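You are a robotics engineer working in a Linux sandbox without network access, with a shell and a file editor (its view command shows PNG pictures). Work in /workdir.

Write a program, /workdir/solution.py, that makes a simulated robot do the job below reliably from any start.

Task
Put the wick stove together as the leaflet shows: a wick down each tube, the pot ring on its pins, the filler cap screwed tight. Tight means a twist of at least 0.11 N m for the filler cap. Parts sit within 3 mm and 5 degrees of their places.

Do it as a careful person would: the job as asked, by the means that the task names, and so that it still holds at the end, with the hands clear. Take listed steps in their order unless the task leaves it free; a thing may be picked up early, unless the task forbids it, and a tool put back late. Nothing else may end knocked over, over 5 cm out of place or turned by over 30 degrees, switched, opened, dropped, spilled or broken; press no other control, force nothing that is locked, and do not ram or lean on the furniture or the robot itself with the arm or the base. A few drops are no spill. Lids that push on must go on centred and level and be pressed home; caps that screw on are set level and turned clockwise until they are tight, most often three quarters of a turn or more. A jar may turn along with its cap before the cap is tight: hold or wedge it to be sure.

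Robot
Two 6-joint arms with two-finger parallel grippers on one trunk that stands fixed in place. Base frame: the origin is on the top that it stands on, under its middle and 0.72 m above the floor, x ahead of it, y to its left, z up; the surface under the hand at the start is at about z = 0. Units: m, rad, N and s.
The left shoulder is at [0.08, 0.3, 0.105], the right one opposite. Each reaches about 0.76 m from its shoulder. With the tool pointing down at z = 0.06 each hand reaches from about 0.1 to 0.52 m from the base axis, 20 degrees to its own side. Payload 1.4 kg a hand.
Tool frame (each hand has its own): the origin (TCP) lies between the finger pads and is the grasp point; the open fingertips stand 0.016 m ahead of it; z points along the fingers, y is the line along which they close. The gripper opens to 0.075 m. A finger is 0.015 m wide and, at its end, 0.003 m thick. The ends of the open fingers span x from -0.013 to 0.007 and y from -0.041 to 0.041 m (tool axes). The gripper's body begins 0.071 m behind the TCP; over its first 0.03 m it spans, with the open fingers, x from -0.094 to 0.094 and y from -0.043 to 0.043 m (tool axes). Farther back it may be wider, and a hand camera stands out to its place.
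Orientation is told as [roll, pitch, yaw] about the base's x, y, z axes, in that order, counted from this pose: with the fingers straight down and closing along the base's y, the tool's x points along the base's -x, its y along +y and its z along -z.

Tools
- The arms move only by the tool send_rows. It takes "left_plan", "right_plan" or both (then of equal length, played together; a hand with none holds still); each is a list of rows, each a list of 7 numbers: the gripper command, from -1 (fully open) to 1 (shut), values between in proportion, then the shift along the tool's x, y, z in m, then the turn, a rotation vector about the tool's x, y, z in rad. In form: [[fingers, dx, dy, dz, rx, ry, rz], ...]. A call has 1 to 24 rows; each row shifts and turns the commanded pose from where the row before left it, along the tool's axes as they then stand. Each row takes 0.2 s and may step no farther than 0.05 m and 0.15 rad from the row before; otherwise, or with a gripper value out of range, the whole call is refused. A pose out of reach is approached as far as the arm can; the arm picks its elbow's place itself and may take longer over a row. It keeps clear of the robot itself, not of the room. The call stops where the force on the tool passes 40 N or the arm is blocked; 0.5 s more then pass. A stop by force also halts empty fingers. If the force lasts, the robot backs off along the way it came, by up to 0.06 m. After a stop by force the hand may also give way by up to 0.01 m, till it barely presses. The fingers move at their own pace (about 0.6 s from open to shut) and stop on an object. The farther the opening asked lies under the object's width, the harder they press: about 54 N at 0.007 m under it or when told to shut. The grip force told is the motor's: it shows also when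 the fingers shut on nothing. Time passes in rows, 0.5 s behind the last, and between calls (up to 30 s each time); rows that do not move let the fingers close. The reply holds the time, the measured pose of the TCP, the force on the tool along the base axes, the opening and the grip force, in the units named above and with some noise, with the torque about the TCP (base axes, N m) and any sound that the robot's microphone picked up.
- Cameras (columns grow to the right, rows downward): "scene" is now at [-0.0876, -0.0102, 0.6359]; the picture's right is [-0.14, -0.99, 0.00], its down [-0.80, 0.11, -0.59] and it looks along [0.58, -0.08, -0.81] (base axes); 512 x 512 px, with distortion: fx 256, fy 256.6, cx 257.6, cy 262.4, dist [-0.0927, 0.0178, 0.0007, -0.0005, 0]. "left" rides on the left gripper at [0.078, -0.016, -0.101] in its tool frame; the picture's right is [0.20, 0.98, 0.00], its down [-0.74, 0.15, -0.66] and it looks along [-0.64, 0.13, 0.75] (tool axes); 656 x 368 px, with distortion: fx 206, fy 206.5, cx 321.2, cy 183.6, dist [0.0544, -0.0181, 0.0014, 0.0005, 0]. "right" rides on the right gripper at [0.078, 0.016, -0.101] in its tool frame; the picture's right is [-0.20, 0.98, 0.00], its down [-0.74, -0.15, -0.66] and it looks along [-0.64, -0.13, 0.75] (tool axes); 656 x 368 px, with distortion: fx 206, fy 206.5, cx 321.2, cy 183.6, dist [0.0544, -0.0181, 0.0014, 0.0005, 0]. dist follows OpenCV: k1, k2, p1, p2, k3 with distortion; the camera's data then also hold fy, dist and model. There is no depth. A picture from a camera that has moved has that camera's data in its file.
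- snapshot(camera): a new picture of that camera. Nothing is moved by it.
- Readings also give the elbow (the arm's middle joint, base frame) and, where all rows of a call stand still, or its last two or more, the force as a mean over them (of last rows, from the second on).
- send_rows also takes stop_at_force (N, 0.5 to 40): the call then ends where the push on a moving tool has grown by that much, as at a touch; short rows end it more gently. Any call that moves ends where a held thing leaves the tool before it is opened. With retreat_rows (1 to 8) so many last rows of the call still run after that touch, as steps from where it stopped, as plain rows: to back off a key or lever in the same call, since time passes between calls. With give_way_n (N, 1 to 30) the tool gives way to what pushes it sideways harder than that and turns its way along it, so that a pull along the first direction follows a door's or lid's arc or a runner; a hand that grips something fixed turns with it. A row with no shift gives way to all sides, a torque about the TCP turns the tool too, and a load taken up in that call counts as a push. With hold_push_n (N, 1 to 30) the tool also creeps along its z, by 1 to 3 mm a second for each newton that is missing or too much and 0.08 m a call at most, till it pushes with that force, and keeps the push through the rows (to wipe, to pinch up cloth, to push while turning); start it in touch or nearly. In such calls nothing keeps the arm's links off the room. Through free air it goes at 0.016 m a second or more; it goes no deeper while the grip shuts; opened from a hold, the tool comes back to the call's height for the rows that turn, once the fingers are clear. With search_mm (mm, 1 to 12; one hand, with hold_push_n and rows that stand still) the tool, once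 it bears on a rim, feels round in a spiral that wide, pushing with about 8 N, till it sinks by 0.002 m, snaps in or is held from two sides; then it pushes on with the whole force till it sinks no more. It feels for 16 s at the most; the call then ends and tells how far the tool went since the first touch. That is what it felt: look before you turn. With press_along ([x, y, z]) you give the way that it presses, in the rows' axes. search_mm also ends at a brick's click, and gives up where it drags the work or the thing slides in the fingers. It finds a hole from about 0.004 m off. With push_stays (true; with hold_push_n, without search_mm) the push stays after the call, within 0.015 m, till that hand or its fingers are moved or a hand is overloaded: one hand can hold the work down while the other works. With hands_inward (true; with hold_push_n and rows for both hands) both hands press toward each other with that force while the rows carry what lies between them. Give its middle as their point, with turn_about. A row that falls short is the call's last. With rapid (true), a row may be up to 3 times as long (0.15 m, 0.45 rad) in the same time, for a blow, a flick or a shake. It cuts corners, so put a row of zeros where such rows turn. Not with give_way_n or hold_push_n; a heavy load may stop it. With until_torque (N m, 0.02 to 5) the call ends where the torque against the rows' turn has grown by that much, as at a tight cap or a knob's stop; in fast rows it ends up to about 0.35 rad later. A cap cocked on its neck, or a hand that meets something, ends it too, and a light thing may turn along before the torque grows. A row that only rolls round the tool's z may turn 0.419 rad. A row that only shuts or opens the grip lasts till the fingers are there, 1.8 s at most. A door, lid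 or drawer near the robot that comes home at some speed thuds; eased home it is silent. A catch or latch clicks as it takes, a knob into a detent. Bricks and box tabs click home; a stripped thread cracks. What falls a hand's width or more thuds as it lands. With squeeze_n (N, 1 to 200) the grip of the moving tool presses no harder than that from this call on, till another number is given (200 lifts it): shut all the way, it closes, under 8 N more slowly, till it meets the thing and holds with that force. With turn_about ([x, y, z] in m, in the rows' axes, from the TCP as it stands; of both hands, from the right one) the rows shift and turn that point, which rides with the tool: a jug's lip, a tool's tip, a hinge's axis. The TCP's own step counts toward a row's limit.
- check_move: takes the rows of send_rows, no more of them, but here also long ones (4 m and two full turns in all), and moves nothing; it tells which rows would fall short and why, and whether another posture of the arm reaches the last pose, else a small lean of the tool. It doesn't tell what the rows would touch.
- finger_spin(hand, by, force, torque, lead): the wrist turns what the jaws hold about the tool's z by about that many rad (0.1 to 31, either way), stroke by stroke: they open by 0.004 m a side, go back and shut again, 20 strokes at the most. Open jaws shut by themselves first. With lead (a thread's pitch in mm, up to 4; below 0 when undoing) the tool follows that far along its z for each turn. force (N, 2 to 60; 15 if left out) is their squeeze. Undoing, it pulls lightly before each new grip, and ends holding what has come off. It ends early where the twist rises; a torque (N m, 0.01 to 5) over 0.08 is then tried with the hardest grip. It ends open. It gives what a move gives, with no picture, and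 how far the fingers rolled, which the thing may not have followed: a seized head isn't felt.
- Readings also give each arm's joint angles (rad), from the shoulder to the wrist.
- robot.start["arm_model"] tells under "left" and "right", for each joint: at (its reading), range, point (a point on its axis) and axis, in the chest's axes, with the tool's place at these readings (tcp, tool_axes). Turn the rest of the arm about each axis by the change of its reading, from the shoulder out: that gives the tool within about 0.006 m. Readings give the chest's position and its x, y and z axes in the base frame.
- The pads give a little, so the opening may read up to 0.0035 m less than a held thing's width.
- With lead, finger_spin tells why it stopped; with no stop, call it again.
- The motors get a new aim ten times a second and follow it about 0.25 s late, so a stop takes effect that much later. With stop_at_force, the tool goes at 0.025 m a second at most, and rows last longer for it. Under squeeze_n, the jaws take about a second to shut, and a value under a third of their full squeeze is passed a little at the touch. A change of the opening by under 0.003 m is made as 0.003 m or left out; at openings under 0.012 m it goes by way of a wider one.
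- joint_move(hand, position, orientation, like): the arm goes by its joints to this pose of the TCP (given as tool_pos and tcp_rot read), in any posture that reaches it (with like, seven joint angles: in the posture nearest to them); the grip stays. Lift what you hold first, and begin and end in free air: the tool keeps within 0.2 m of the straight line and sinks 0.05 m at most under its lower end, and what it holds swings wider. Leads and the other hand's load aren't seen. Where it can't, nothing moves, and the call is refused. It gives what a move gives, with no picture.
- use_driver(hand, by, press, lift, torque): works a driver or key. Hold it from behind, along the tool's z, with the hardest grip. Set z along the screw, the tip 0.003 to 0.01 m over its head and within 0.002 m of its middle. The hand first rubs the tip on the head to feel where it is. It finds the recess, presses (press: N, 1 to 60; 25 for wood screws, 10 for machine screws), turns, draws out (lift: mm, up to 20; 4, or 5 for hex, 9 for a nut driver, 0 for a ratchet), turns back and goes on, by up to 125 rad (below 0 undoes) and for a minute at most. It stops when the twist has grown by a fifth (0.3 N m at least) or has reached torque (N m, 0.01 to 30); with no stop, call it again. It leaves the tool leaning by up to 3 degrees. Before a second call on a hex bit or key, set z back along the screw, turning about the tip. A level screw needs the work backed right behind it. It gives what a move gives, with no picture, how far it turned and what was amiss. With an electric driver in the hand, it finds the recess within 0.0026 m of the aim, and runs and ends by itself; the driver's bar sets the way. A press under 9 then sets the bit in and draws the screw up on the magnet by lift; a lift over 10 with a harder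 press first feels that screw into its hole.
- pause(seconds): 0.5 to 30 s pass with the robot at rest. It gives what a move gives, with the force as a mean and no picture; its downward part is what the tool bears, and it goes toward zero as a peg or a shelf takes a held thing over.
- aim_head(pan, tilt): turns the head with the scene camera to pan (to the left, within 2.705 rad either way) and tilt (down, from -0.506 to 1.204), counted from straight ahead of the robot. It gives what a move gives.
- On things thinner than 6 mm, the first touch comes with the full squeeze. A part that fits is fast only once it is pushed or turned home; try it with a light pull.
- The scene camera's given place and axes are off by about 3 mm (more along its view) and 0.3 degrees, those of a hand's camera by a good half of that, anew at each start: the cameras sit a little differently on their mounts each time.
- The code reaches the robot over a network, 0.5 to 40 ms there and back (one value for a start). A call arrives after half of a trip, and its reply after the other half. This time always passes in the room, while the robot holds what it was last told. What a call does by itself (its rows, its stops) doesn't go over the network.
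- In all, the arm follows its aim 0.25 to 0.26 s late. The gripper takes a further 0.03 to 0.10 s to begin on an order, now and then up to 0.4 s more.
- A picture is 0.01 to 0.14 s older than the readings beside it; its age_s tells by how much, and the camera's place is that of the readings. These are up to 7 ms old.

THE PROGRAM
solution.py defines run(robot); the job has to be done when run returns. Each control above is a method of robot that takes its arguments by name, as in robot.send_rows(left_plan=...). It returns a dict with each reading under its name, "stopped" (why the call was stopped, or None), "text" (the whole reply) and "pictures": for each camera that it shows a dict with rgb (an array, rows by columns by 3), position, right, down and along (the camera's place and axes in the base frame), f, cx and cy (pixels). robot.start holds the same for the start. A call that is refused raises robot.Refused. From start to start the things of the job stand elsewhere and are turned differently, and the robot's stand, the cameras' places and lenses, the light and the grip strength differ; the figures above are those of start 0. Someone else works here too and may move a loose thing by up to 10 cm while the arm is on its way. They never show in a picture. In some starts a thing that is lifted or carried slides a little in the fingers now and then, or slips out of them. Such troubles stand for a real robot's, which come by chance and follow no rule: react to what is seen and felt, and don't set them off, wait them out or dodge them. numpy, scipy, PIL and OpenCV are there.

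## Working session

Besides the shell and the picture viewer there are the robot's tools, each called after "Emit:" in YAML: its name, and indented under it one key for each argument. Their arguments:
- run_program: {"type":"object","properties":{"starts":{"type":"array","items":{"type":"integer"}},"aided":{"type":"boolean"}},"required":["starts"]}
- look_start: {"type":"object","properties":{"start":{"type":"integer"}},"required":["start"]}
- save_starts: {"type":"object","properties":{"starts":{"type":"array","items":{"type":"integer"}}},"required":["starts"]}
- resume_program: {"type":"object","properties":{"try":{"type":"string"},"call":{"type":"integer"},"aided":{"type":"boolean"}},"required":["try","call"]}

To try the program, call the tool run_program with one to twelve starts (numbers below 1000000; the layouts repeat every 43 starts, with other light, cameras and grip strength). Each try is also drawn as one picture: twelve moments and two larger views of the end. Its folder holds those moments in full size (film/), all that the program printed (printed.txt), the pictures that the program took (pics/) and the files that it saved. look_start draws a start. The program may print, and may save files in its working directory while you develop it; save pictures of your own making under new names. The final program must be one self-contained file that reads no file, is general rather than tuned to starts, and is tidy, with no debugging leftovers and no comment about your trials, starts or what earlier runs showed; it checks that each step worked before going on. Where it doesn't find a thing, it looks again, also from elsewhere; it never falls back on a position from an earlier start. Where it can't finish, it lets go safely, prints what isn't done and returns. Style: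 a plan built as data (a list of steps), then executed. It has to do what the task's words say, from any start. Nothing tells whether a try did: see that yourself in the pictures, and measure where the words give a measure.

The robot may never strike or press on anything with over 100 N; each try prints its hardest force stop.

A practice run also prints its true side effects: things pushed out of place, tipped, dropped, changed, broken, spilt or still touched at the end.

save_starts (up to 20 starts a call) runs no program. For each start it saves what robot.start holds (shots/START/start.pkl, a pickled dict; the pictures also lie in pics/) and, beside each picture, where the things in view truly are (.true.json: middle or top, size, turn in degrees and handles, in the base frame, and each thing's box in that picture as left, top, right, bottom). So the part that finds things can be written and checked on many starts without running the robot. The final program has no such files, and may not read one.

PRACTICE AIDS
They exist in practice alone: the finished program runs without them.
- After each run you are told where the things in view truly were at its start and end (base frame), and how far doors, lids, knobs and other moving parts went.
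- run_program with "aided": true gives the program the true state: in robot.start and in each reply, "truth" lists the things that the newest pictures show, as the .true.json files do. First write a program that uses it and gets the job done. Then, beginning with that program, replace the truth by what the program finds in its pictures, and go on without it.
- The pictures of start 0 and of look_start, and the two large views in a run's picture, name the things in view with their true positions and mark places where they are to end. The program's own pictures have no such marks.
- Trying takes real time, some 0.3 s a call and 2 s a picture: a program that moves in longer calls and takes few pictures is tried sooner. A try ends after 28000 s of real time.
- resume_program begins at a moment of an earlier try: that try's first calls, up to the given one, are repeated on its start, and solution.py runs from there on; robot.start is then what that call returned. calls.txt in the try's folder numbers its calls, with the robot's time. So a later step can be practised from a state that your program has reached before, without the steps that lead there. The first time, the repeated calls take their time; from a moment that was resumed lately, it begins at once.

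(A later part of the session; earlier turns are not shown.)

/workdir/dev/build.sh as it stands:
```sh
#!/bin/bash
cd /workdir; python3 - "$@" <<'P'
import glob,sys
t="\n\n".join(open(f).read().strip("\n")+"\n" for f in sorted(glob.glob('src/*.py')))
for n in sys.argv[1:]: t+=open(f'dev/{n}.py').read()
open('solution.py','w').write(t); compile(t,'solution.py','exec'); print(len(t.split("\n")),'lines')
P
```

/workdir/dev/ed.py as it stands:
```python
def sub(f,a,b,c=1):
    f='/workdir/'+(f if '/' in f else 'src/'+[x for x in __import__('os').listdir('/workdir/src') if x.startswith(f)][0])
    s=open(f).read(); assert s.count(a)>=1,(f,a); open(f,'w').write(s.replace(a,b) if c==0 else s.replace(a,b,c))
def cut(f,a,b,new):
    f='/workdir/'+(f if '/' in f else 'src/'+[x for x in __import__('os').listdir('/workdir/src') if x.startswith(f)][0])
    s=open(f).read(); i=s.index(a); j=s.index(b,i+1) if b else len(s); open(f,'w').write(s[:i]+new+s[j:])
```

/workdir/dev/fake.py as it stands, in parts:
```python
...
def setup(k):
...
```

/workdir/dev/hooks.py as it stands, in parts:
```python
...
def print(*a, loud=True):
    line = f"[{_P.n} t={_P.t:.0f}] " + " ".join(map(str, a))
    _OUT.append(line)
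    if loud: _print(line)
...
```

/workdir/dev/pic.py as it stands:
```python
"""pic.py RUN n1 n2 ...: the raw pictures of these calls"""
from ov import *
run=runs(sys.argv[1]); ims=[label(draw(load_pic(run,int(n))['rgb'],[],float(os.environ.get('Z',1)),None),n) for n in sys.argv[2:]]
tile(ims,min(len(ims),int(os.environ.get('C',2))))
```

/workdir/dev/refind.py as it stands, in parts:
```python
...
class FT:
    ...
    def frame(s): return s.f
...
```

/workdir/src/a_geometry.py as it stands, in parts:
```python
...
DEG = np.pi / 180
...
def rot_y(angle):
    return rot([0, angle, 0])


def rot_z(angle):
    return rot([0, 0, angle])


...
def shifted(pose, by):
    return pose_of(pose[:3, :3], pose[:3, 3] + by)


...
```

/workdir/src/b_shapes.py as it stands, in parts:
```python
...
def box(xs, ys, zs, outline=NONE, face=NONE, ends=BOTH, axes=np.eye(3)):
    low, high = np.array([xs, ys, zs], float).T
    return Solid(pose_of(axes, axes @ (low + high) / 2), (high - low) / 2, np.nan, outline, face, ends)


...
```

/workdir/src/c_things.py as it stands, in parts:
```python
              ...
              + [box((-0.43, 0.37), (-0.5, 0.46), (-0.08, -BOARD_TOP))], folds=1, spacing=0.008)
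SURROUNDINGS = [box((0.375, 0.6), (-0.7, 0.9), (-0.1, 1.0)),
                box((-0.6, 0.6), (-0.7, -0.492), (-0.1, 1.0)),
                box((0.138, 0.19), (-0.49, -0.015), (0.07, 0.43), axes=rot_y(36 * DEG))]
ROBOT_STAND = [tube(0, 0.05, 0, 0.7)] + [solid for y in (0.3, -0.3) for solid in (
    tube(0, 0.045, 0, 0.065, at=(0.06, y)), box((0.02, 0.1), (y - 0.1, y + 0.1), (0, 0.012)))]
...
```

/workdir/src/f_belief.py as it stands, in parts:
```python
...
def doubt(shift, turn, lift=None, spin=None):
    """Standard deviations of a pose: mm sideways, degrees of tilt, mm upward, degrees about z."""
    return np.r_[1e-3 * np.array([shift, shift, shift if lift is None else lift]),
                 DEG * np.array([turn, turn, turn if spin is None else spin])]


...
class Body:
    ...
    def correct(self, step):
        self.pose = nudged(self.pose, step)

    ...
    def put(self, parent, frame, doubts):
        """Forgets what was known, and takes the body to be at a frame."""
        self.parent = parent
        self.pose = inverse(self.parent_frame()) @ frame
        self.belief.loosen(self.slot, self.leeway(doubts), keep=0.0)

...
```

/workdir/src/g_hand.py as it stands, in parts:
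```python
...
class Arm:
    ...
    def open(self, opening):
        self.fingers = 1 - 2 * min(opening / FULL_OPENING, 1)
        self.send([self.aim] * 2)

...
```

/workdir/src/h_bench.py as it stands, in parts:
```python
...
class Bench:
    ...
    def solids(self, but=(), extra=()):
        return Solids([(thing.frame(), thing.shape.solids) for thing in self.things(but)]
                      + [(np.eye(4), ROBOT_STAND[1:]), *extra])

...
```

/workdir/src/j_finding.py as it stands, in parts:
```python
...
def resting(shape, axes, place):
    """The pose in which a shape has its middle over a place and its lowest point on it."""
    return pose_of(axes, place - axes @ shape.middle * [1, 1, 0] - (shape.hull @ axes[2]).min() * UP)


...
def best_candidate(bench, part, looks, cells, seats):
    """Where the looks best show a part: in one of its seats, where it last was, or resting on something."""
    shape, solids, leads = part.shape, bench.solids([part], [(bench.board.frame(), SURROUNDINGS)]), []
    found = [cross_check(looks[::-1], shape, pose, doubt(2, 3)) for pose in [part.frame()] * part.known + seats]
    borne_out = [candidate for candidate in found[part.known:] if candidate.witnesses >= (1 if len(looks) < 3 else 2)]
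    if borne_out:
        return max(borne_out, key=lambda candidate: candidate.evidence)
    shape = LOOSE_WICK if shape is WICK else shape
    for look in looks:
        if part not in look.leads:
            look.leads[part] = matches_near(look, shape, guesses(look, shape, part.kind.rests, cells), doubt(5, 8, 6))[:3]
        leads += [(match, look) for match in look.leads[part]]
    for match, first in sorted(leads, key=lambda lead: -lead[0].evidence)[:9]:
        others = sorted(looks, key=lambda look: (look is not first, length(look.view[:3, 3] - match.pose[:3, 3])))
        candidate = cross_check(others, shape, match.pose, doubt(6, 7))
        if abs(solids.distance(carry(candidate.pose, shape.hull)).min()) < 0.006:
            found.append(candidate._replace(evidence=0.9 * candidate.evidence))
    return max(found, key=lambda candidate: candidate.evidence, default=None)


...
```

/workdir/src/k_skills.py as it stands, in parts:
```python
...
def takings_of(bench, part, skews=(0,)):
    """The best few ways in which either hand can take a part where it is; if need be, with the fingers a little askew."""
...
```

```bash
cd /workdir; cat src/l_plan.py src/m_run.py; cd dev; Z=1.2 C=2 python3 pic.py 030_start244 347 369 371 374
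```

```text
# ======================================================================================
# The plan, in the leaflet's order.
# ======================================================================================

# The seat is where the part's origin belongs in the stove's frame. Then come three heights over it:
# where the way straight down begins, where the part meets the stove, and where it is let go or,
# if it takes a twist (N m), where its thread begins. If it stays over that by more than the play, it is stuck.
Step = namedtuple("Step", "name seat rise entry release twist play", defaults=(0.0, 0.0, 0.003))
PLAN = [Step("wick", place + 0.05 * UP, 0.068, 0.041, 0.008) for place in TUBE_PLACES] + [
    Step("inner sleeve", PLATE_TOP * UP, 0.032, 0.0075),
    Step("flame spreader", (PLATE_TOP + 0.0695) * UP, 0.03, 0.0055),
    Step("wind shield", PLATE_TOP * UP, 0.115, 0.006),
    Step("outer sleeve", PLATE_TOP * UP, 0.11, 0.006),
    Step("pot ring", PIN_SHOULDER * UP, 0.04, 0.0125),
    Step("filler cap", NECK_PLACE + 0.058 * UP, 0.036, 0.0095, 0.006, twist=0.11, play=0.0015),
]
# ======================================================================================
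# Carrying out the plan.
# ======================================================================================

ATTEMPTS, PLACE_TOLERANCE, TILT_TOLERANCE, SCREWED_DOWN = 10, 0.003, 5 * DEG, 0.002


def is_seated(bench, part, step, highest=PLACE_TOLERANCE):
    side, up, tilt = off_seat(bench, part, step)
    return side < PLACE_TOLERANCE + 0.001 and -PLACE_TOLERANCE < up < highest and tilt < TILT_TOLERANCE


def locate(bench, part, step):
    find(bench, [part], seats=[seat_of(bench, step)] + ([hole_of(bench, part)] if part.shape is WICK else []))
    if not part.known:
        raise Setback(f"the {part.name} isn't to be found")


def fetch(bench, part, step):
    """Takes a part in a hold that suits its seat; if there is none, it is first laid down another way."""
    moves = seatings(bench, part, step)
    for _ in range(3):
        move = best_move(bench, part, part.frame(), moves)
        if move.cost < 8:
            break
        detour = best_detour(bench, part, takings_of(bench, part), moves)
        if detour.cost >= move.cost:
            break
        park(bench, detour.arm.partner)
        take(bench, part, detour)
        lay_down(bench, detour.arm, detour.setting)
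        locate(bench, part, step)
    else:
        move = best_move(bench, part, part.frame(), moves)
    if move.arm is None:
        if part.shape in PLAIN_TUBES:
            part.put(part.parent, end_for_end(part, part.frame()), doubt(1.5, 2))
        raise Setback(f"no hand can take the {part.name}")
    post_watch(bench, part, step, move)
    take(bench, part, move)
    return move


def go_on_holding(bench, part, step):
    """The move for a part that is still in the hand after a setback.

    If its hold no longer suits, or has failed twice, the part is put down and there is no move."""
    arm = part.parent
    if part.shape is CAP:
        looks = [Look(bench, hand.camera, bench.look(hand.camera), [part]) for hand in bench.arms]
        part.put(arm, right_way_round(bench, part, part.frame(), looks), doubt(1, 1))
    part.loosen(2 * SLID_IN_HAND)
    bench.sees(arm.camera, part)
    arm.hold, arm.failed_holds = hold_now(arm), arm.failed_holds + 1
    setting = setting_stance(Room(bench, arm, [part], NO_BALLS), bench, part, step, arm.hold)
    if (setting.tool is None or arm.failed_holds >= 2) and put_aside(bench, arm, seatings(bench, part, step)):
        return None
    if setting.tool is None:
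        raise Setback(f"the {part.name} has slid in the fingers")
    move = Move(setting.cost, arm, arm.hold, None, setting.tool)
    post_watch(bench, part, step, move)
    return move


def confirm(bench, part, step):
    """Looks whether a part that was let go sits in its place, and if in doubt looks from elsewhere."""
    bench.stove.loosen(doubt(0.7, 0, 0, 0.4))
    part.put(bench.stove, seat_of(bench, step), doubt(1, 1.5, 2, 0.5))
    highest = SCREWED_DOWN if step.twist else PLACE_TOLERANCE
    if not (bench.either_sees(part) and is_seated(bench, part, step, highest)):
        locate(bench, part, step)
        if not is_seated(bench, part, step, highest):
            raise Setback(f"the {part.name} doesn't sit in its place")


def fit_part(bench, part, step):
    """One attempt at a step, from whatever state the part is in."""
    move = go_on_holding(bench, part, step) if part.held() else None
    untouched = part.shape is WICK and not move and not any(arm.mishaps for arm in bench.arms)
    if not move and not untouched:
        locate(bench, part, step)
    if not move and not is_seated(bench, part, step, PLACE_TOLERANCE + step.release * bool(step.twist)):
        move = fetch(bench, part, step)
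    if move:
        set_down(bench, part, step, move)
        if step.twist:
            park(bench, move.arm.partner)
            start_thread(bench, move.arm, part, step)
        let_go(bench, move.arm)
    if step.twist:
        screw_tight(bench, part, step)
    confirm(bench, part, step)
    part.ride(bench.stove)
    part.fitted = True


def review(bench):
    """After a fall: finds the fallen part, and takes back the steps whose parts it has knocked out of their places.

    The wicks lie too deep to be knocked out, and a spreader that sits well vouches for the sleeve under it."""
    fitted = [(part, step) for part, step in zip(bench.parts, PLAN) if part.fitted and part.shape is not WICK]
    if not fitted:
        return
    find(bench, [bench.fallen])
    for arm in bench.arms:
        look_at(bench, carry(bench.stove.frame(), BURNER), [], arms=[arm], near=0.23)
    for part, step in fitted[::-1]:
        if part.shape is INNER_SLEEVE and any(other.shape is SPREADER and other.fitted for other in bench.parts):
            continue
        if bench.either_sees(part) is False or not is_seated(bench, part, step):
            find(bench, [part], seats=[seat_of(bench, step)])
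            part.fitted = not part.known or is_seated(bench, part, step)
            if part.fitted:
                part.put(bench.stove, seat_of(bench, step), doubt(1, 1))
                part.known = True


def recover(bench):
    """Opens a hand that holds nothing, and looks what a setback has changed about the stove."""
    for arm in bench.arms:
        if arm.fingers == SHUT and not (arm.load and arm.grips()):
            bench.fallen = arm.load
            release(bench, arm)
    if bench.stove.known and bench.sight(bench.shoot(bench.head), bench.head, bench.stove, PUSHED) is False:
        find_stove(bench)
    if bench.fallen:
        review(bench)
        bench.fallen = None


def persist(bench, attempt):
    """Makes attempts till one succeeds. Whatever has gone wrong, the next one begins with a fresh look."""
    for arm in bench.arms:
        arm.mishaps.clear()
    for count in range(ATTEMPTS):
        try:
            if count:
                recover(bench)
            attempt(bench)
            return True
        except Exception as setback:
            print(f"setback: {setback}")
            for arm in bench.arms:
                arm.mishaps.append(arm.joints)
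    return False


def to_do(bench):
    return [(part, step) for part, step in zip(bench.parts, PLAN) if not part.fitted]


def do_next_step(bench):
    fit_part(bench, *to_do(bench)[0])


def clear_hands(bench):
    for arm in bench.arms:
        if arm.load and not put_aside(bench, arm):
            raise Setback(f"there is no place to put the {arm.load.name} down")
    for arm in sorted(bench.arms, key=lambda arm: -arm.tool[2, 3]):
        park(bench, arm)


def run(robot):
    bench = Bench(robot)
    if persist(bench, survey):
        for _ in range(2 * len(PLAN)):
            if not to_do(bench) or not persist(bench, do_next_step):
                break
    if bench.stove.known:
        persist(bench, clear_hands)
    left = [step.name for _, step in to_do(bench)]
    print("not done: " + ", ".join(left) if left else "the stove is put together")
```

View /workdir/view/a.png

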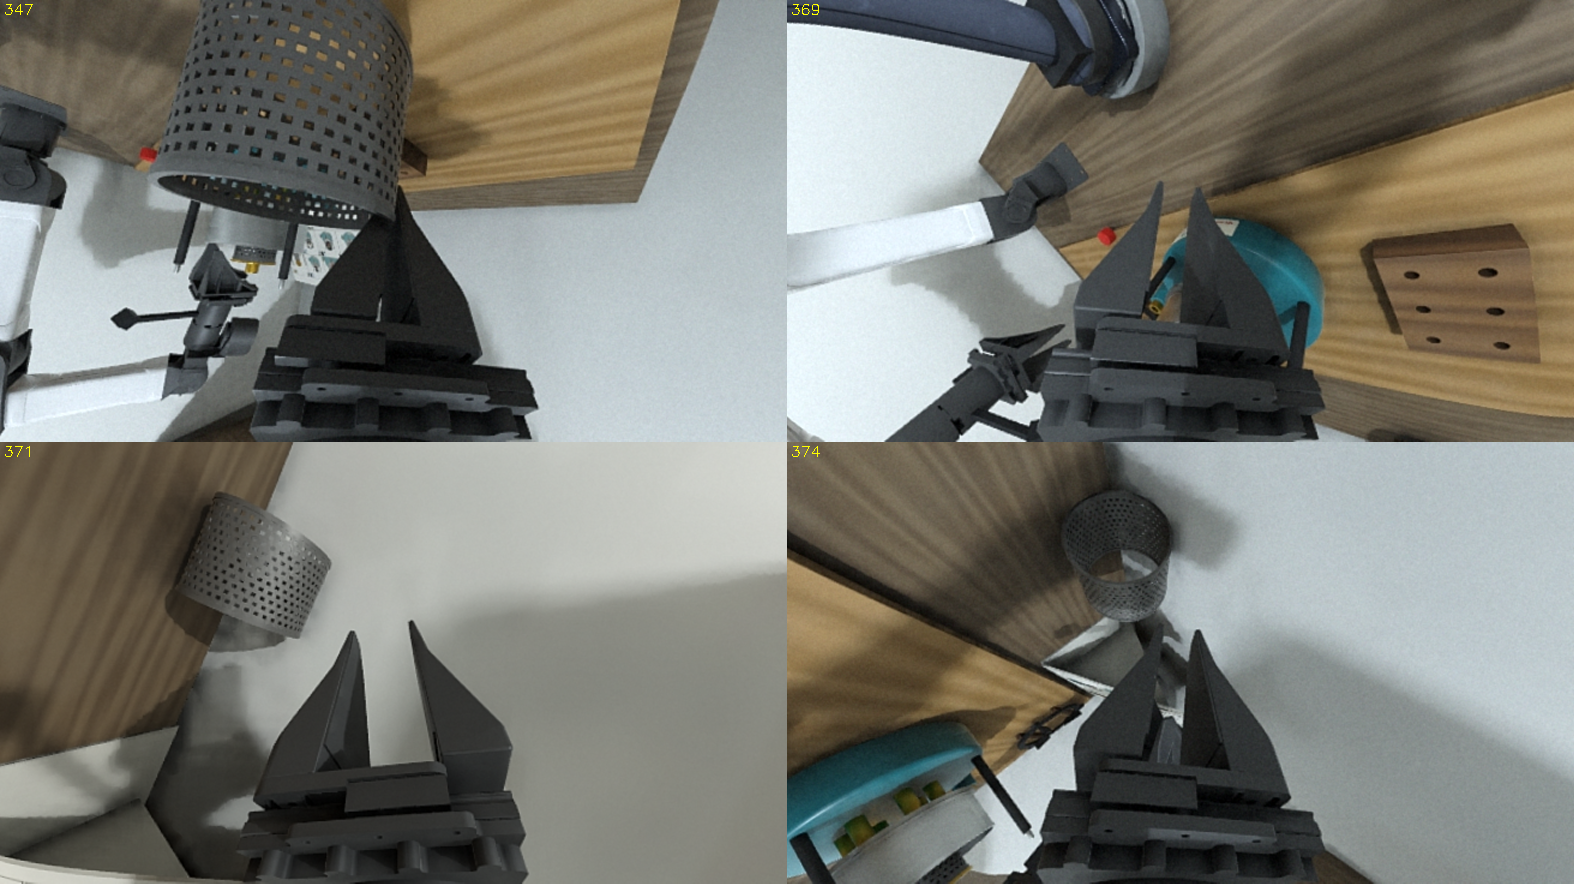

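```bash
cd /workdir; cat dev/refind.py; cat dev/fake.py; cat dev/cover.py; cat src/d_arm.py | head -70; cat runs/030_start244/printed.txt | head -20; ls runs/030_start244
```

```text
"""refind.py RUN name FROM TO : replays the search's candidates on the pictures of a run"""
from ov import *
class FT:
    def __init__(s,n,f): s.name=n; s.f=f; s.shape=shape_of(n); s.known=True; s.kind=KINDS.get(n)
    def frame(s): return s.f
    def middle(s): return carry(s.f,s.shape.middle)
class FB:
    solids=Bench.solids; things=Bench.things
def refind(r,name,a,b,quiet=False):
    run=runs(r); L=[l for l in pickle.load(open(run+'/log.pkl','rb')) if l['name']=='board' and a<=l['n']<=b]
    ts=[FT(*x) for x in L[-1]['all']]; bench=FB(); bench.stove,bench.board,bench.parts=ts[0],ts[1],ts[2:]
    first=[FT(*x) for x in L[0]['all']][2:]
    tr=[o for l in L if l['truth'] for o in l['truth'] if name in o['name'] and (name!='wick' or max(o['size'])<0.07)]; last={tuple(np.round(o['centre'],2)):o for o in tr}
    same=[t for t in first if t.name==name]
    part=max(same,key=lambda t:min([length(t.middle()-o['centre']) for o in last.values()]+[9])) if same else FT(name,np.eye(4))
    bench.parts=[t for t in first if t is not part]; part.known=False
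    rest=[o for o in last.values() if all(length(t.middle()-o['centre'])>0.012 for t in bench.parts if t.name==name)]
    print(r,name,a,b,'truth',[(o['centre'],o['tilt']) for o in rest])
    cells=surface(bench); looks=[]
    for l in L:
        k=Look.__new__(Look); k.picture=Picture(load_pic(run,l['n'])); k.board=bench.board; k.close=l['who']!='scene'; k.leads={}
        k.from_board=inverse(l['frame'])@l['cam']; k.spread=lever(-l['cam'][:3,3]*0-bench.board.f[:3,3])@np.diag(doubt(0.7,0.15)**2)@lever(-bench.board.f[:3,3]).T
        eye=k.view[:3,3]; bl=l['balls']; bl=bl[np.linalg.norm(bl[:,:3]-eye,axis=1)>bl[:,3]+0.015]+[0,0,0,0.0015]; S=bench.solids()
        k.hides=lambda P,eye=eye,bl=bl,S=S:S.hide(eye,P,0.0015)|balls_hide(bl,eye,P)
        looks.append(k); t=time.time(); c=best_candidate(bench,part,looks,cells,[])
        if c is None: print('  ',l['n'],l['who'],'-'); continue
        m=carry(c.pose,part.shape.middle); d=min([length(m-o['centre']) for o in rest]+[9]); ok=c.witnesses>=2 and c.evidence>8
        if ok or not quiet: print('  ',l['n'],l['who'],f"ev {c.evidence:.0f} wit {c.witnesses} at {m.round(3)} tilt {tilt_of(c.pose)/DEG:.0f} off {d*1000:.0f} {time.time()-t:.0f}s",('FOUND' if d<0.008 else 'PHANTOM') if ok else '',flush=True)
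        if ok: return
if __name__=='__main__':
    for x in sys.argv[2:]:
        r,a,b=x.split(':'); refind('026_start'+r if '_' not in r else r,sys.argv[1],int(a),int(b),os.environ.get('Q'))
from lib import *
SHN={'waxed wick':'wick'}
def truth_frame(o,shape,lying_far=True):
    c=np.array(o['centre']); t=o['tilt']*DEG
    if o['name']=='pot ring': return pose_of(rot_z((o['yaw']+90)*DEG),c-[0,0.009,0.012])
    out=np.array([np.sign(c[0]-0.33),0,0.]); ax=rot(np.cross(UP,out)*t)
    return pose_of(ax,c-ax@shape.middle)
class Fake:
    def __init__(s,k):
        s.start=pickle.load(open(f'shots/{k}/start.pkl','rb')); s.r=dict(s.start); s.n=0; s.rows=0
        s.truth=json.load(open(f'shots/{k}/pics/000_scene.true.json'))['things']
        for c in SIDES: s.truth+=[o for o in json.load(open(f'shots/{k}/pics/000_{c}.true.json'))['things'] if o['name'] not in [t['name'] for t in s.truth]]
        s.T={h:pose_of(Rotation.from_euler('xyz',s.start[h+'_tcp_rot']).as_matrix()@TOOL_DOWN,s.start[h+'_tool_pos']) for h in SIDES}
    def send_rows(s,left_plan=None,right_plan=None,**k):
        h='left' if left_plan else 'right'; s.n+=1
        for r in left_plan or right_plan:
            assert length(r[1:4])<=0.05 and length(r[4:])<=0.15,r
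            s.T[h]=s.T[h]@pose_of(rot(r[4:]),r[1:4]); s.rows+=1
        T=s.T[h]; q=joints_for(h,T); s.r[h+'_tool_pos']=T[:3,3]; s.r[h+'_tcp_rot']=Rotation.from_matrix(T[:3,:3]@TOOL_DOWN).as_euler('xyz'); s.r[h+'_joint angles']=np.insert(q,2,0)
        s.r[h+'_gripper_width']=(1-r[0])/2*0.075 if r[0]<1 else s.width; s.r['stopped']=None; s.r['text']=''; return dict(s.r)
def setup(k):
    robot=Fake(k); bench=Bench(robot); T={o['name']:o for o in robot.truth}
    c=np.array(T['stove tank']['centre'])+[0,0.021,0]; c[2]=0.015
    bench.stove.put(None,pose_of(None,c),doubt(1,0)); bench.board.put(None,pose_of(None,c-STOVE_ON_BOARD),doubt(1,0)); bench.stove.known=bench.board.known=True
    for i,p in enumerate(bench.parts):
        p.known=True
        if p.name=='wick': p.put(bench.board,bench.board.frame()@pose_of(None,WICK_HOLES[i]),doubt(1,0))
        elif p.name in T: p.put(None,truth_frame(T[p.name],p.shape),doubt(1,0))
        else: p.put(None,pose_of(None,[0.25,-0.3-0.06*(p.name=='filler cap'),0.015]),doubt(1,0))
    return robot,bench
def desc(arm,tool):
    z=tool[:3,2]; return f"lean {np.arccos(-z[2])/DEG:.0f} q {arm.joints_for(tool).round(2)}"
if __name__=='__main__':
  for k in map(int,sys.argv[1:]):
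    robot,bench=setup(k); bench.searching=False; used=set()
    for step in PLAN:
        part=next(p for p in bench.parts if p.name==step.name and p not in used); used.add(part); t=time.time()
        moves=seatings(bench,part,step); m=best_move(bench,part,part.frame(),moves)
        if step.twist: print('   sweeps',[(x.arm.side[0],round(np.arctan2(x.hold.pose[0,2],-x.hold.pose[2,2])/DEG),round(x.cost,1)) for x in moves[:12]])
        if m.arm:
            room=Room(bench,m.arm,[part],NO_BALLS); cl=lambda tool,hs:[round(room.clearance(m.arm.joints_for(m.hold.above(tool,h)),m.hold.grip.opening)*1000) for h in hs]
            t1=time.time(); r0=robot.rows; arm=m.arm; note=''
            try:
                post_watch(bench,part,step,m); arm.hold=m.hold; arm.open(m.hold.grip.opening)
                rise=rise_over(part.shape,part.frame(),m.taking); travel(bench,arm,arm.joints_for(m.hold.above(m.taking,rise))); arm.glide(m.taking); arm.load=part; part.ride(arm); arm.glide(m.hold.above(arm.tool,rise))
                travel(bench,arm,arm.joints_for(m.hold.above(m.setting,step.rise-step.release))); arm.glide(m.setting); let_go(bench,arm)
            except Setback as e: note=str(e); arm.load=None
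            if note or len(sys.argv)<4: print(k,step.name,f'{m.cost:.2f}',m.arm.side,'| take',desc(m.arm,m.taking)[:8],'| set',desc(m.arm,m.setting)[:8],f'{t1-t:.1f}s route {time.time()-t1:.1f}s rows {robot.rows-r0}',note)
        else: print(k,step.name,'NONE',part.frame()[:3,3],part.frame()[:3,2],f'{time.time()-t:.1f}s')
        part.put(bench.stove,seat_of(bench,step),doubt(1,1))
"""cover.py name board_x board_y [tilt]: cost of taking a part near the board's near edge"""
import os,sys; sys.path.insert(0,'/workdir/dev'); os.chdir('/workdir')
from fake import *
name,bx,by=sys.argv[1],float(sys.argv[2]),float(sys.argv[3])
if os.environ.get('V'): exec(open(os.environ['V']).read())
robot,bench=setup(29); bench.searching=False; d=np.array([bx,by,0.015])-bench.board.frame()[:3,3]
for t in (bench.stove,bench.board): t.pose=shifted(t.pose,d)
part=next(p for p in bench.parts if p.name==name)
for p in bench.parts:
    if p.name=='pot ring': p.pose=shifted(p.pose,d)
    elif p is not part: p.known=False
for arm in bench.arms: arm.correct(np.r_[np.array([10,0,-4.5])/1000,np.array([0,-1.2,0,0,0.7,0,4,0,0])*DEG,np.zeros(6)])
R={'flame spreader':0.0257,'filler cap':0.015,'outer sleeve':0.05}[name]; side=1 if name=='outer sleeve' else -1
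ys=side*np.arange(0.16,0.43,0.02)+by; print(name,bx,by); print('      ',' '.join(f'{y:5.2f}' for y in ys))
for xb in (-0.165-R-0.025,-0.165-R-0.003,-0.165-R*0.6,-0.15,-0.13,-0.11)[:int(os.environ.get("N",6))]:
    row=''
    for y in ys:
        if xb<-0.165-R: f=pose_of(None,[bx+xb,y,0])
        elif xb<-0.165: t=np.arcsin(min(0.015/(1.6*R),0.64)); f=pose_of(rot_y(-t),[bx+xb,y,R*np.sin(t)])
        else: f=pose_of(None,[bx+xb,y,0.015])
        part.put(None,f,doubt(1,1))
        if Solids([(np.eye(4),ROBOT_STAND)]).distance(part.hull()).min()<0: row+='     #'; continue
        m=takings_of(bench,part); row+=f' {m[0].cost:4.1f}{m[0].arm.side[0]}' if m else '     -'
    print(f'{bx+xb:.3f} ',row[1:],flush=True)
# ======================================================================================
# The arms: kinematics and the room that they take up.
# ======================================================================================

SIDES = {"left": 1.0, "right": -1.0}
TOOL_DOWN = np.diag([-1.0, 1.0, -1.0])
JOINT_RANGE = np.array([[-2.583, 3.019], [-1.536, 2.059], [0.035, 3.054],
                        [-1.536, 1.536], [0.035, 3.107], [-2.059, 2.059]])
UPPER_ARM, FOREARM, WRIST_DROP = 0.264, np.array([0.245, 0.0, 0.06]), 0.074
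TCP_FROM_WRIST = np.array([0.044, 0.0, 0.1663])
FULL_OPENING = 0.075


def arm_foot(side):
    return np.array([0.06, 0.3 * SIDES[side], 0.105])


def tool_axes(yaw, lean, roll=0.0):
    """Fingers leaning from straight down toward the heading yaw, rolled about their length."""
    return rot_z(yaw) @ rot_y(-lean) @ rot_z(roll) @ TOOL_DOWN


def links(side, joints):
    """The shoulder, elbow, forearm end and wrist, the six joints' axes, and the tool's pose."""
    sign = SIDES[side]
    plane = rot_z(-sign * joints[0])
    shoulder = arm_foot(side) + 0.02 * plane[:, 0]
    elbow = shoulder + plane @ rot_y(joints[1]) @ (UPPER_ARM * UP)
    end = elbow + plane @ rot_y(joints[1] + joints[2] - np.pi / 2) @ FOREARM
    pitched = plane @ rot_y(joints[1] + joints[2] + joints[3] - np.pi)
    wrist = end - WRIST_DROP * pitched[:, 2]
    axes = pitched @ rot_x(sign * (joints[4] - np.pi / 2)) @ rot_z(sign * joints[5]) @ TOOL_DOWN
    joint_axes = np.array([-sign * UP, plane[:, 1], plane[:, 1], plane[:, 1],
                           sign * pitched[:, 0], -sign * axes[:, 2]])
    return np.array([shoulder, elbow, end, wrist]), joint_axes, pose_of(axes, wrist + axes @ TCP_FROM_WRIST)


def tool_at(side, joints):
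    return links(side, joints)[2]


def joints_for(side, tool):
    """The joint angles that give a tool pose, or None where it is out of reach."""
    sign = SIDES[side]
    wrist = tool[:3, 3] - tool[:3, :3] @ TCP_FROM_WRIST - arm_foot(side)
    bearing = np.arctan2(wrist[1], wrist[0])
    rest = rot_z(-bearing) @ tool[:3, :3] @ TOOL_DOWN
    pitch = np.arctan2(rest[0, 2], rest[2, 2])
    out = np.hypot(wrist[0], wrist[1]) - 0.02 + WRIST_DROP * np.sin(pitch)
    up = wrist[2] + WRIST_DROP * np.cos(pitch)
    span = np.hypot(out, up)
    cosine = (UPPER_ARM ** 2 + span ** 2 - FOREARM @ FOREARM) / (2 * UPPER_ARM * span)
    if abs(cosine) > 1:
        return None
    shoulder = np.arctan2(out, up) - np.arccos(cosine)
    rise = np.arctan2(up - UPPER_ARM * np.cos(shoulder), out - UPPER_ARM * np.sin(shoulder))
    elbow = np.arctan2(FOREARM[2], FOREARM[0]) - rise - shoulder + np.pi / 2
    return np.array([-sign * bearing, shoulder, elbow, pitch - shoulder - elbow + np.pi,
                     np.pi / 2 - sign * np.arcsin(np.clip(rest[1, 2], -1, 1)),
                     sign * np.arctan2(rest[1, 0], rest[1, 1])])


def joint_room(joints):
    """How far the nearest joint is from its end, or the arm from being stretched out; below zero if a joint is past it."""
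    bend = joints[2] - np.arctan2(FOREARM[2], FOREARM[0])
    return float(min((joints - JOINT_RANGE[:, 0]).min(), (JOINT_RANGE[:, 1] - joints).min(), 0.3 * bend * abs(bend)))


def finger_section(z):
    """A finger's span in the tool's x, and its thickness, at a place along the tool's z."""
[348 t=575] setback: the left arm stopped: stopped in row 7 (left hand): the held thing left the tool; the commanded pose is now the measured one
[452 t=1023] setback: the outer sleeve isn't to be found
[501 t=1228] setback: the outer sleeve isn't to be found
[548 t=1428] setback: the outer sleeve isn't to be found
[598 t=1630] setback: the outer sleeve isn't to be found
[644 t=1827] setback: the outer sleeve isn't to be found
[690 t=2022] setback: the outer sleeve isn't to be found
[739 t=2222] setback: the outer sleeve isn't to be found
[787 t=2431] setback: the outer sleeve isn't to be found
[840 t=2639] setback: the outer sleeve isn't to be found
[842 t=2643] not done: outer sleeve, pot ring, filler cap
[842 t=2643] finished; cpu 1305
calls.txt
film
film.png
log.pkl
pics
printed.txt
solution.py
trace.txt
```

```bash
cd /workdir/dev; cat > /tmp/e.py <<'E'
from ed import *
sub('c_','''SURROUNDINGS = [box((0.375, 0.6), (-0.7, 0.9), (-0.1, 1.0)),
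                box((-0.6, 0.6), (-0.7, -0.492), (-0.1, 1.0)),
                box((0.138, 0.19), (-0.49, -0.015), (0.07, 0.43), axes=rot_y(36 * DEG))]
''','''LEAFLET = box((0.138, 0.19), (-0.49, -0.015), (0.07, 0.43), axes=rot_y(36 * DEG))
SURROUNDINGS = [LEAFLET, box((0.375, 0.6), (-0.7, 0.9), (-0.1, 1.0)), box((-0.6, 0.6), (-0.7, -0.492), (-0.1, 1.0))]
''')
sub('j_','bench.solids([part], [(bench.board.frame(), SURROUNDINGS)]), []','bench.solids([part], [(bench.board.frame(), [LEAFLET])]), []')
E
PYTHONPATH=. python3 /tmp/e.py; cd ..; dev/build.sh hooks; cd dev; python3 refind.py 'outer sleeve' 030_start244:350:400; python3 - <<'E'
import pickle
L=[l for l in pickle.load(open('../runs/030_start244/log.pkl','rb')) if l['name']=='board']
print(L[-1]['frame'].round(3))
E
```

```text
2220 lines
030_start244 outer sleeve 350 400 truth [([0.698, 0.112, 0.05], 90)]
   352 left -
   353 scene ev 9 wit 0 at [ 0.363 -0.326  0.074] tilt 29 off 552 4s 
   355 right ev -16 wit 0 at [ 0.363 -0.327  0.074] tilt 31 off 552 2s 
   357 right ev -21 wit 0 at [ 0.363 -0.327  0.074] tilt 32 off 553 2s 
   359 left ev -18 wit 0 at [ 0.364 -0.326  0.074] tilt 28 off 551 2s 
   361 right ev -19 wit 0 at [ 0.363 -0.326  0.074] tilt 30 off 552 2s 
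   363 right ev -32 wit 0 at [0.29  0.159 0.099] tilt 81 off 413 3s 
   365 left ev 8 wit 0 at [0.697 0.101 0.052] tilt 11 off 12 3s 
   367 left ev 2 wit 0 at [0.713 0.105 0.045] tilt 3 off 17 3s 
   369 left ev 17 wit 0 at [0.691 0.101 0.057] tilt 15 off 15 3s 
   371 right ev 125 wit 5 at [0.698 0.112 0.053] tilt 90 off 3 3s FOUND
[[ 1.    -0.     0.     0.361]
 [ 0.     1.    -0.    -0.03 ]
 [-0.     0.     1.     0.015]
 [ 0.     0.     0.     1.   ]]
```

Emit:
resume_program:
  try: "030_start244"
  call: 349
  aided: true

```text
start 244: the program crashed; ended at 576 s after 0 calls; force stops 0; side effects: none; picture: runs/031_start244/film.png
truly, at the start (base frame, m): waxed wick middle [0.3, 0.195, 0.044], turned -90.0 degrees; waxed wick middle [0.34, 0.195, 0.044], turned -90.0 degrees; waxed wick middle [0.38, 0.195, 0.044], turned -90.0 degrees; waxed wick middle [0.34, 0.155, 0.044], turned -90.0 degrees; waxed wick middle [0.38, 0.155, 0.044], turned -90.0 degrees; inner sleeve middle [0.447, 0.156, 0.053], turned -15.0 degrees; outer sleeve middle [0.203, 0.262, 0.055], turned -103.0 degrees; wind shield middle [0.505, 0.343, 0.043], turned -3.0 degrees; pot ring middle [0.42, -0.336, 0.039], turned -90.0 degrees; filler cap middle [0.197, -0.234, 0.024], turned 109.0 degrees; wick stove leaflet middle [0.634, -0.283, 0.133], turned -90.0 degrees; stove tank middle [0.315, -0.041, 0.111], turned -90.0 degrees; wick board middle [0.36, -0.03, 0.022], turned -90.0 degrees
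truly, at the end (base frame, m): waxed wick middle [0.349, -0.001, 0.094], turned -78.0 degrees; waxed wick middle [0.281, 0.0, 0.094], turned -104.0 degrees; waxed wick middle [0.314, -0.059, 0.094], turned -150.0 degrees; waxed wick middle [0.281, -0.04, 0.094], turned -162.0 degrees; waxed wick middle [0.348, -0.039, 0.094], turned -104.0 degrees; inner sleeve middle [0.315, -0.02, 0.143], turned -39.0 degrees; outer sleeve middle [0.468, 0.232, 0.066], turned 149.0 degrees; wind shield middle [0.316, -0.02, 0.133], turned -75.0 degrees; flame spreader middle [0.314, -0.02, 0.186], turned 65.0 degrees; pot ring middle [0.42, -0.336, 0.039], turned -90.0 degrees; filler cap middle [0.197, -0.234, 0.024], turned 109.0 degrees; stove tank middle [0.315, -0.04, 0.111], turned -90.0 degrees; wick board middle [0.36, -0.03, 0.022], turned -90.0 degrees; wick stove leaflet middle [0.634, -0.283, 0.133], turned -90.0 degrees
[0 t=0] Traceback (most recent call last):
  File "solution.py", line 2188, in run
    _run(_P(robot))
    ~~~~^^^^^^^^^^^
  File "solution.py", line 2109, in run
    bench = Bench(robot)
  File "solution.py", line 2183, in _init2
    def _init2(s, robot): _init(s, robot); _P.bench = s
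                          ~~~~~^^^^^^^^^^
  File "solution.py", line 989, in __init__
    self.arms = [Arm(robot, self.belief, side) for side in SIDES]
                 ~~~^^^^^^^^^^^^^^^^^^^^^^^^^^
  File "solution.py", line 832, in __init__
    self.camera = Body(belief, self, inverse(self.told) @ Picture(robot.start["pictures"][side]).told, doubt(2, 0.25))
                                                                  ~~~~~~~~~~~~~~~~~~~~~~~^^^^^^
KeyError: 'left'

Traceback (most recent call last):
  File "solution.py", line 2193, in run
    for a in b.arms: _note(a.side, "errors", _mm(a.errors[:6]), (a.errors[6:12] / DEG).round(2), "cam", a.camera.pose[:3, 3])
             ^^^^^^
AttributeError: 'NoneType' object has no attribute 'arms'
```

```bash
cd /workdir; cat dev/hooks.py; cat src/g_hand.py
```

```text
# ------------------------------------------------------------------ dev hooks
import pickle as _pk, time as _time, traceback as _tb
np.set_printoptions(precision=4, suppress=True, linewidth=220)
_LOG = []
_OUT = []
_print = print
def print(*a, loud=True):
    line = f"[{_P.n} t={_P.t:.0f}] " + " ".join(map(str, a))
    _OUT.append(line)
    if loud: _print(line)
def _note(*a): print(*a, loud=False)
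def _mm(d): return f"{(np.asarray(d[:3])*1000).round(1)} {(np.asarray(d[3:])/DEG).round(1)}"
class _P:
    n = 0; t = 0; truth = None; last = None; bench = None
    def __init__(s, robot): s.robot = robot; s.start = robot.start; s.Refused = robot.Refused; _P.truth = robot.start.get("truth")
    def __getattr__(s, name):
        def call(**k):
            _P.n += 1
            r = getattr(s.robot, name)(**k)
            _P.t = r.get("time", _P.t)
            if r.get("truth"): _P.truth = r["truth"]
            if name != "snapshot":
                _P.last = r
                hs = [h for h in SIDES if h + "_plan" in k or k.get("hand") == h]
                for h in hs:
                    _note(f"   {name} {h} rows={len(k.get(h+'_plan',()))} p={np.array(r[h+'_tool_pos'])} F={r[h+'_force']} T={r[h+'_wrist_torque']} w={r[h+'_gripper_width']} g={r[h+'_gripper_force']}",
                          {a: b for a, b in k.items() if 'plan' not in a} or "", r["stopped"] or "", [l for l in r["text"].split("\n") if not l.startswith(("time", "left_", "right_", "chest", "head", "left joints", "right joints"))] or "")
            return r
        return call
_sight = Bench.sight
def _sight_logged(bench, picture, camera, thing, *a, **k):
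    before = thing.frame(); cam0 = camera.frame(); _FITS.clear()
    res = _sight(bench, picture, camera, thing, *a, **k)
    rel = gap(inverse(cam0) @ before, inverse(camera.frame()) @ thing.frame())
    who = "scene" if camera is bench.head else camera.parent.side
    _note(f"      see {who} {thing.name}: {res} " + " ".join(f"{m.score:.2f}/{m.extent:.0f}" for m in _FITS[:4] if m) + f" moved {length(rel[:3])*1000:.1f}mm {length(rel[3:])/DEG:.1f}deg")
    if _P.truth and res and thing.kind:
        m = thing.middle() + (thing.frame()[:3, :3] @ [0, 0.009, 0] if thing.name == "pot ring" else 0)
        os = [o for o in _P.truth if thing.name in o["name"]]; tank = [o for o in _P.truth if o["name"] == "stove tank"]
        if os:
            o = min(os, key=lambda o: length(m - o["centre"])); off = carry(bench.stove.frame(), [0, -0.021, 0.096]) - tank[0]["centre"] if tank else 0
            _OUT[-1] += f" | err {((m - o['centre'] - off) * 1000).round(1)} tilt {tilt_of(thing.frame())/DEG:.0f}/{o['tilt']} z {o['foot_top_z']}"
    _LOG.append(dict(n=_P.n, who=who, cam=camera.frame(), name=thing.name, frame=thing.frame(), before=camera.frame() @ inverse(cam0) @ before, res=res,
                     all=[(t.name, t.frame()) for t in bench.things()], balls=np.vstack([a.balls() for a in bench.arms]).astype(np.float32), truth=_P.truth))
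    return res
Bench.sight = _sight_logged
_FITS = []
_fit = fit
def fit(*a, **k):
    m = _fit(*a, **k); _FITS.append(m); return m
def _traced(name):
    f = globals()[name]
    def g(*a, **k):
        _note(f"> {name}", *[getattr(x, "name", getattr(x, "side", "")) for x in a]); t = _time.process_time()
        try: return f(*a, **k)
        finally: _note(f"< {name} cpu {_time.process_time()-t:.1f}s")
    globals()[name] = g
for _n in "take set_down let_go post_watch fit_part survey screw_tight start_thread find lay_down put_aside recover confirm park review".split():
    if _n in globals(): _traced(_n)
_off = off_seat
def off_seat(bench, part, step):
    r = _off(bench, part, step); _note(f"      off_seat {part.name}: side {r[0]*1000:.1f} up {r[1]*1000:.1f} tilt {r[2]/DEG:.1f}"); return r
_init = Bench.__init__
def _init2(s, robot): _init(s, robot); _P.bench = s
Bench.__init__ = _init2
_run = run
def run(robot):
    try:
        _run(_P(robot))
    except BaseException:
        print(_tb.format_exc())
    finally:
        b = _P.bench
        for a in b.arms: _note(a.side, "errors", _mm(a.errors[:6]), (a.errors[6:12] / DEG).round(2), "cam", a.camera.pose[:3, 3])
        for t in b.things(): _note(t.name, _mm(gap(b.stove.frame(), t.frame())))
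        print("finished; cpu", round(_time.process_time()))
        _pk.dump(_LOG, open("log.pkl", "wb")); open("trace.txt", "w").write("\n".join(_OUT))

_bc = best_candidate
def best_candidate(bench, part, looks, *a):
    c = _bc(bench, part, looks, *a)
    if c: _note(f"      candidate {part.name}: ev {c.evidence:.0f} wit {c.witnesses} at {carry(c.pose, part.shape.middle).round(3)} tilt {tilt_of(c.pose)/DEG:.0f} looks {len(looks)}")
    return c
_take = take
def take(bench, part, move):
    _note(f"  move {part.name} {move.arm.side} cost {move.cost:.1f} lean {np.arctan2(move.hold.pose[0,2],-move.hold.pose[2,2])/DEG:.0f} grip {move.hold.grip.point} from {part.middle().round(3)} tilt {tilt_of(part.frame())/DEG:.0f}")
    return _take(bench, part, move)

_persist = persist
def persist(bench, attempt):
    def g(b):
        try: attempt(b)
        except Setback: raise
        except Exception: print("BUG", _tb.format_exc()); raise
    return _persist(bench, g)
_recover = recover
def recover(bench):
    try: _recover(bench)
    except Setback: raise
    except Exception: print("BUG", _tb.format_exc()); raise
# ======================================================================================
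# Driving an arm. Poses and joints here are the true ones, as far as the belief knows them.
# ======================================================================================

FOOT_DOUBT = doubt(12, 0.6, 6, 0.3)
OFFSET_DOUBT = np.array([1.0, 0.6, 0.6, 3.0, 3.0, 3.5]) * DEG
PLAY_DOUBT = np.array([0.12, 0.08, 0.1, 0.2, 0.2, 0.2]) * DEG
ROW_SHIFT, ROW_TURN, ROWS_A_CALL, SHUT = 0.035, 0.12, 24, 1.0
MOST_STRAIN = 0.014


class Setback(Exception):
    """Something didn't go as meant; the step looks again and tries anew."""


def eased(count):
    """Shares of a way for its rows, so that it begins and ends slowly."""
    ramp = np.minimum(np.minimum(np.arange(count + 2), np.arange(count + 2)[::-1]) * 0.4 + 0.3, 1)
    return np.cumsum(ramp) / ramp.sum()


def straight(start, end, pace):
    """Poses along a line, about a pace apart."""
    step = gap(start, end)
    return [nudged(start, share * step) for share in eased(int(max(length(step[:3]) / pace, length(step[3:]) / (5 * pace))))]


class Arm:
    def __init__(self, robot, belief, side):
        self.robot, self.belief, self.side = robot, belief, side
        self.errors = np.zeros(18)
        self.slot = belief.enrol(self, np.r_[FOOT_DOUBT, OFFSET_DOUBT, PLAY_DOUBT])
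        self.read(robot.start)
        self.aim, self.fingers, self.sag = self.told, -1.0, 0.0
        self.partner = self.load = self.hold = None
        self.mishaps, self.failed_holds = [], 0
        self.camera = Body(belief, self, inverse(self.told) @ Picture(robot.start["pictures"][side]).told, doubt(2, 0.25))

    def read(self, reply):
        axes = Rotation.from_euler("xyz", reply[f"{self.side}_tcp_rot"]).as_matrix() @ TOOL_DOWN
        self.told = pose_of(axes, reply[f"{self.side}_tool_pos"])
        self.motors = np.delete(reply[f"{self.side}_joint angles"], 2)
        self.opening = reply[f"{self.side}_gripper_width"]
        self.twist = reply[f"{self.side}_wrist_torque"][2]
        self.correct(0.0)

    def correct(self, change):
        self.errors = self.errors + change
        self.foot = nudged(np.eye(4), self.errors[:6], arm_foot(self.side))
        self.offsets = self.errors[6:12] + self.errors[12:]
        self.joints = self.motors + self.offsets
        self.tool = self.tool_at(self.joints) @ inverse(tool_at(self.side, self.motors)) @ self.told

    def frame(self):
        return self.tool

    def sway(self, at):
        (shoulder, elbow, end, wrist), axes, _ = links(self.side, self.joints)
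        pivots = carry(self.foot, [arm_foot(self.side), shoulder, elbow, end, wrist, wrist])
        by_joints = np.c_[np.cross(axes, at - pivots), axes].T
        slopes = np.zeros((6, len(self.belief.spread)))
        slopes[:, self.slot] = np.c_[lever(at - pivots[0]), by_joints, by_joints]
        return slopes

    def pinch(self):
        return carry(self.tool, self.hold.pinch)

    def tool_at(self, joints):
        return self.foot @ tool_at(self.side, joints)

    def joints_for(self, tool, room=0.02):
        """The joints for a tool pose, or None unless they all keep that much room."""
        joints = joints_for(self.side, inverse(self.foot) @ tool)
        return joints if joints is not None and self.room(joints) > room else None

    def room(self, joints):
        return joint_room(joints - self.offsets)

    def wariness(self, joints):
        """A cost for postures like those in which the step has already gone wrong."""
        return sum(2 * np.exp(-length(joints - mishap) / 0.35) for mishap in self.mishaps)

    def limb_balls(self, joints):
        return [carry_balls(self.foot, balls) for balls in link_balls(self.side, joints)]

    def balls(self, joints=None, opening=None):
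        joints, tool = (self.joints, self.tool) if joints is None else (joints, self.tool_at(joints))
        return np.vstack([carry_balls(tool, hand_balls(self.side, opening or self.opening)), *self.limb_balls(joints)])

    def send(self, aims, **options):
        """Leads the commanded pose through the aims, a row for each."""
        for first in range(0, len(aims), ROWS_A_CALL):
            rows, begin, before, lag = [], self.aim, self.motors, gap(self.told, self.aim)
            for aim in aims[first:first + ROWS_A_CALL]:
                step = inverse(self.aim) @ aim
                rows.append([float(value) for value in (self.fingers, *step[:3, 3], *rot_vector(step[:3, :3]))])
                self.aim = aim
            try:
                reply = self.robot.send_rows(**{f"{self.side}_plan": rows}, **options)
            except self.robot.Refused as refusal:
                self.aim = begin
                raise Setback(f"the {self.side} arm refused: {refusal}")
            self.read(reply)
            self.partner.read(reply)
            self.moved(np.abs(self.motors - before).max())
            if reply["stopped"]:
                self.aim = self.told
                return reply["stopped"]
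            if "out of reach" in reply["text"]:
                self.aim = nudged(self.told, lag)
                raise Setback(f"the {self.side} arm fell short")
        return None

    def moved(self, travel):
        keep = 0.92 * np.exp(-travel / 0.4)
        doubts = np.r_[min(travel, 1) * 0.02 * np.r_[FOOT_DOUBT, OFFSET_DOUBT], np.sqrt(1 - keep ** 2) * PLAY_DOUBT]
        self.belief.loosen(self.slot, np.diag(doubts), np.r_[np.ones(12), np.full(6, keep)])
        self.correct(np.r_[np.zeros(12), (keep - 1) * self.errors[12:]])

    def must(self, stopped):
        if stopped:
            raise Setback(f"the {self.side} arm stopped: {stopped}")

    def follow(self, path):
        """Goes along straight lines in joint space, aiming as much higher as its load makes it sag."""
        begin = shifted(self.aim, -self.sag * UP)
        aims, start = [], joints_for(self.side, begin)
        if start is None:
            aims, start = straight(begin, tool_at(self.side, self.motors), 0.02), self.motors
        for end in np.array(path) - self.offsets:
            poses = [tool_at(self.side, joints) for joints in np.linspace(start, end, 9)]
            steps = np.array([gap(*pair) for pair in zip(poses, poses[1:])])
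            count = 8 * max(np.linalg.norm(steps[:, :3], axis=1).max() / ROW_SHIFT,
                            np.linalg.norm(steps[:, 3:], axis=1).max() / ROW_TURN)
            aims += [tool_at(self.side, start + share * (end - start)) for share in eased(int(np.ceil(count)))]
            start = end
        self.must(self.send([shifted(aim, self.sag * UP) for aim in aims + aims[-1:]]))

    def aim_for(self, tool):
        """The command for a tool pose nearby, allowing for how the arm now trails its command."""
        joints = self.joints_for(tool, room=0.0)
        if joints is None:
            raise Setback(f"a pose is out of the {self.side} arm's reach")
        return nudged(self.aim, gap(self.told, tool_at(self.side, joints - self.offsets)))

    def glide(self, tool, pace=0.012):
        aims = straight(self.aim, self.aim_for(tool), pace)
        self.must(self.send(aims + aims[-1:]))

    def settle(self, tool, within, point=(0, 0, 0)):
        """Takes up what the soft joints leave, till a point of the tool is that near its place."""
        begin, place = self.aim, self.tool[:3, 3]
        for _ in range(4):
            miss = carry(tool, point) - carry(self.tool, point)
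            if length(gap(self.tool, tool)[3:]) > 1.2 * DEG:
                self.glide(tool)
            elif length(miss * [1, 1, 0.5]) > within:
                self.glide(shifted(self.tool, 0.8 * miss))
            if length(gap(begin, self.aim)[:3] - (self.tool[:3, 3] - place)) > MOST_STRAIN:
                self.send([begin] * 3)
                raise Setback(f"something is in the way of the {self.side} hand")

    def orbit(self, centre, angle, row, **options):
        """Turns the hand about the upright line through a point, by about so much in each row."""
        angles = np.linspace(0, angle, 2 + int(abs(angle) / row))[1:]
        aims = [self.aim_for(turned(self.tool, share * UP, centre)) for share in angles]
        return self.send(aims + aims[-1:], **options)

    def grips(self):
        """Whether the shut fingers stand as far apart as what they are to hold."""
        return max(0.0015, self.hold.grip.width - 0.0045) < self.opening < self.hold.grip.width + 0.003

    def open(self, opening):
        self.fingers = 1 - 2 * min(opening / FULL_OPENING, 1)
        self.send([self.aim] * 2)

    def shut(self, squeeze):
        self.fingers = SHUT
        self.send([self.aim] * 4, squeeze_n=squeeze)
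```

```bash
cd /workdir; cat > /tmp/t.py <<'E'
import os,sys; sys.path.insert(0,'/workdir/dev'); os.chdir('/workdir')
from fake import *
robot,bench=setup(29); bench.searching=False; d=np.array([0.361,-0.03,0.015])-bench.board.frame()[:3,3]
for t in (bench.stove,bench.board): t.pose=shifted(t.pose,d)
part=next(p for p in bench.parts if p.name=='outer sleeve')
for p in bench.parts:
    if p is not part: p.known=False
for arm in bench.arms: arm.correct(np.r_[np.array([10,0,-4.5])/1000,np.array([0,-1.2,0,0,0.7,0,4,0,0])*DEG,np.zeros(6)])
for x in (0.698,0.66,0.62,0.58):
  for y in (0.05,0.112,0.2,0.3,0.38):
    row=''
    for yaw in (90,-90,70,-70,110,-110):
        part.put(None,resting(part.shape,rot_z(yaw*DEG)@rot_y(np.pi/2),np.array([x,y,0])),doubt(1,1))
        m=takings_of(bench,part); row+=f' {m[0].cost:4.1f}{m[0].arm.side[0]}' if m else '     -'
    print(x,y,row,flush=True)
E
python3 /tmp/t.py
```

```text
0.698 0.05   3.7l     -     -     -  4.3l     -
0.698 0.112   3.5l     -     -     -  4.4l  8.6l
0.698 0.2   3.9l     -     -     -  2.1l  3.5l
0.698 0.3   4.1l  7.6l     -     -  2.9l  2.9l
0.698 0.38      -  3.1l     -     -  2.4l  2.1l
0.66 0.05   2.3l     -  7.3l     -  2.0l     -
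0.66 0.112   2.5l     -  7.3l     -  1.7l     -
0.66 0.2   2.6l  7.7l     -     -  1.6l  2.0l
0.66 0.3   3.5l  3.5l     -     -  1.6l  1.6l
0.66 0.38   3.0l  2.7l     -     -  1.6l  1.6l
0.62 0.05   1.6l     -  3.2l     -  1.9l     -
0.62 0.112   1.6l     -  3.4l     -  1.6l  3.2l
0.62 0.2   1.6l     -  3.7l     -  1.5l  1.6l
0.62 0.3   1.9l  1.9l     -     -  1.5l  1.5l
0.62 0.38   3.3l  1.6l     -  7.1l  1.4l  1.5l
0.58 0.05   1.5l     -  1.8l     -  1.9l     -
0.58 0.112   1.5l     -  1.8l     -  1.5l     -
0.58 0.2   1.4l  2.7l  2.6l     -  1.4l  1.4l
0.58 0.3   1.5l  1.5l  3.2l  7.5l  1.3l  1.3l
0.58 0.38   2.6l  1.4l     -  2.7l  1.4l  1.3l
```

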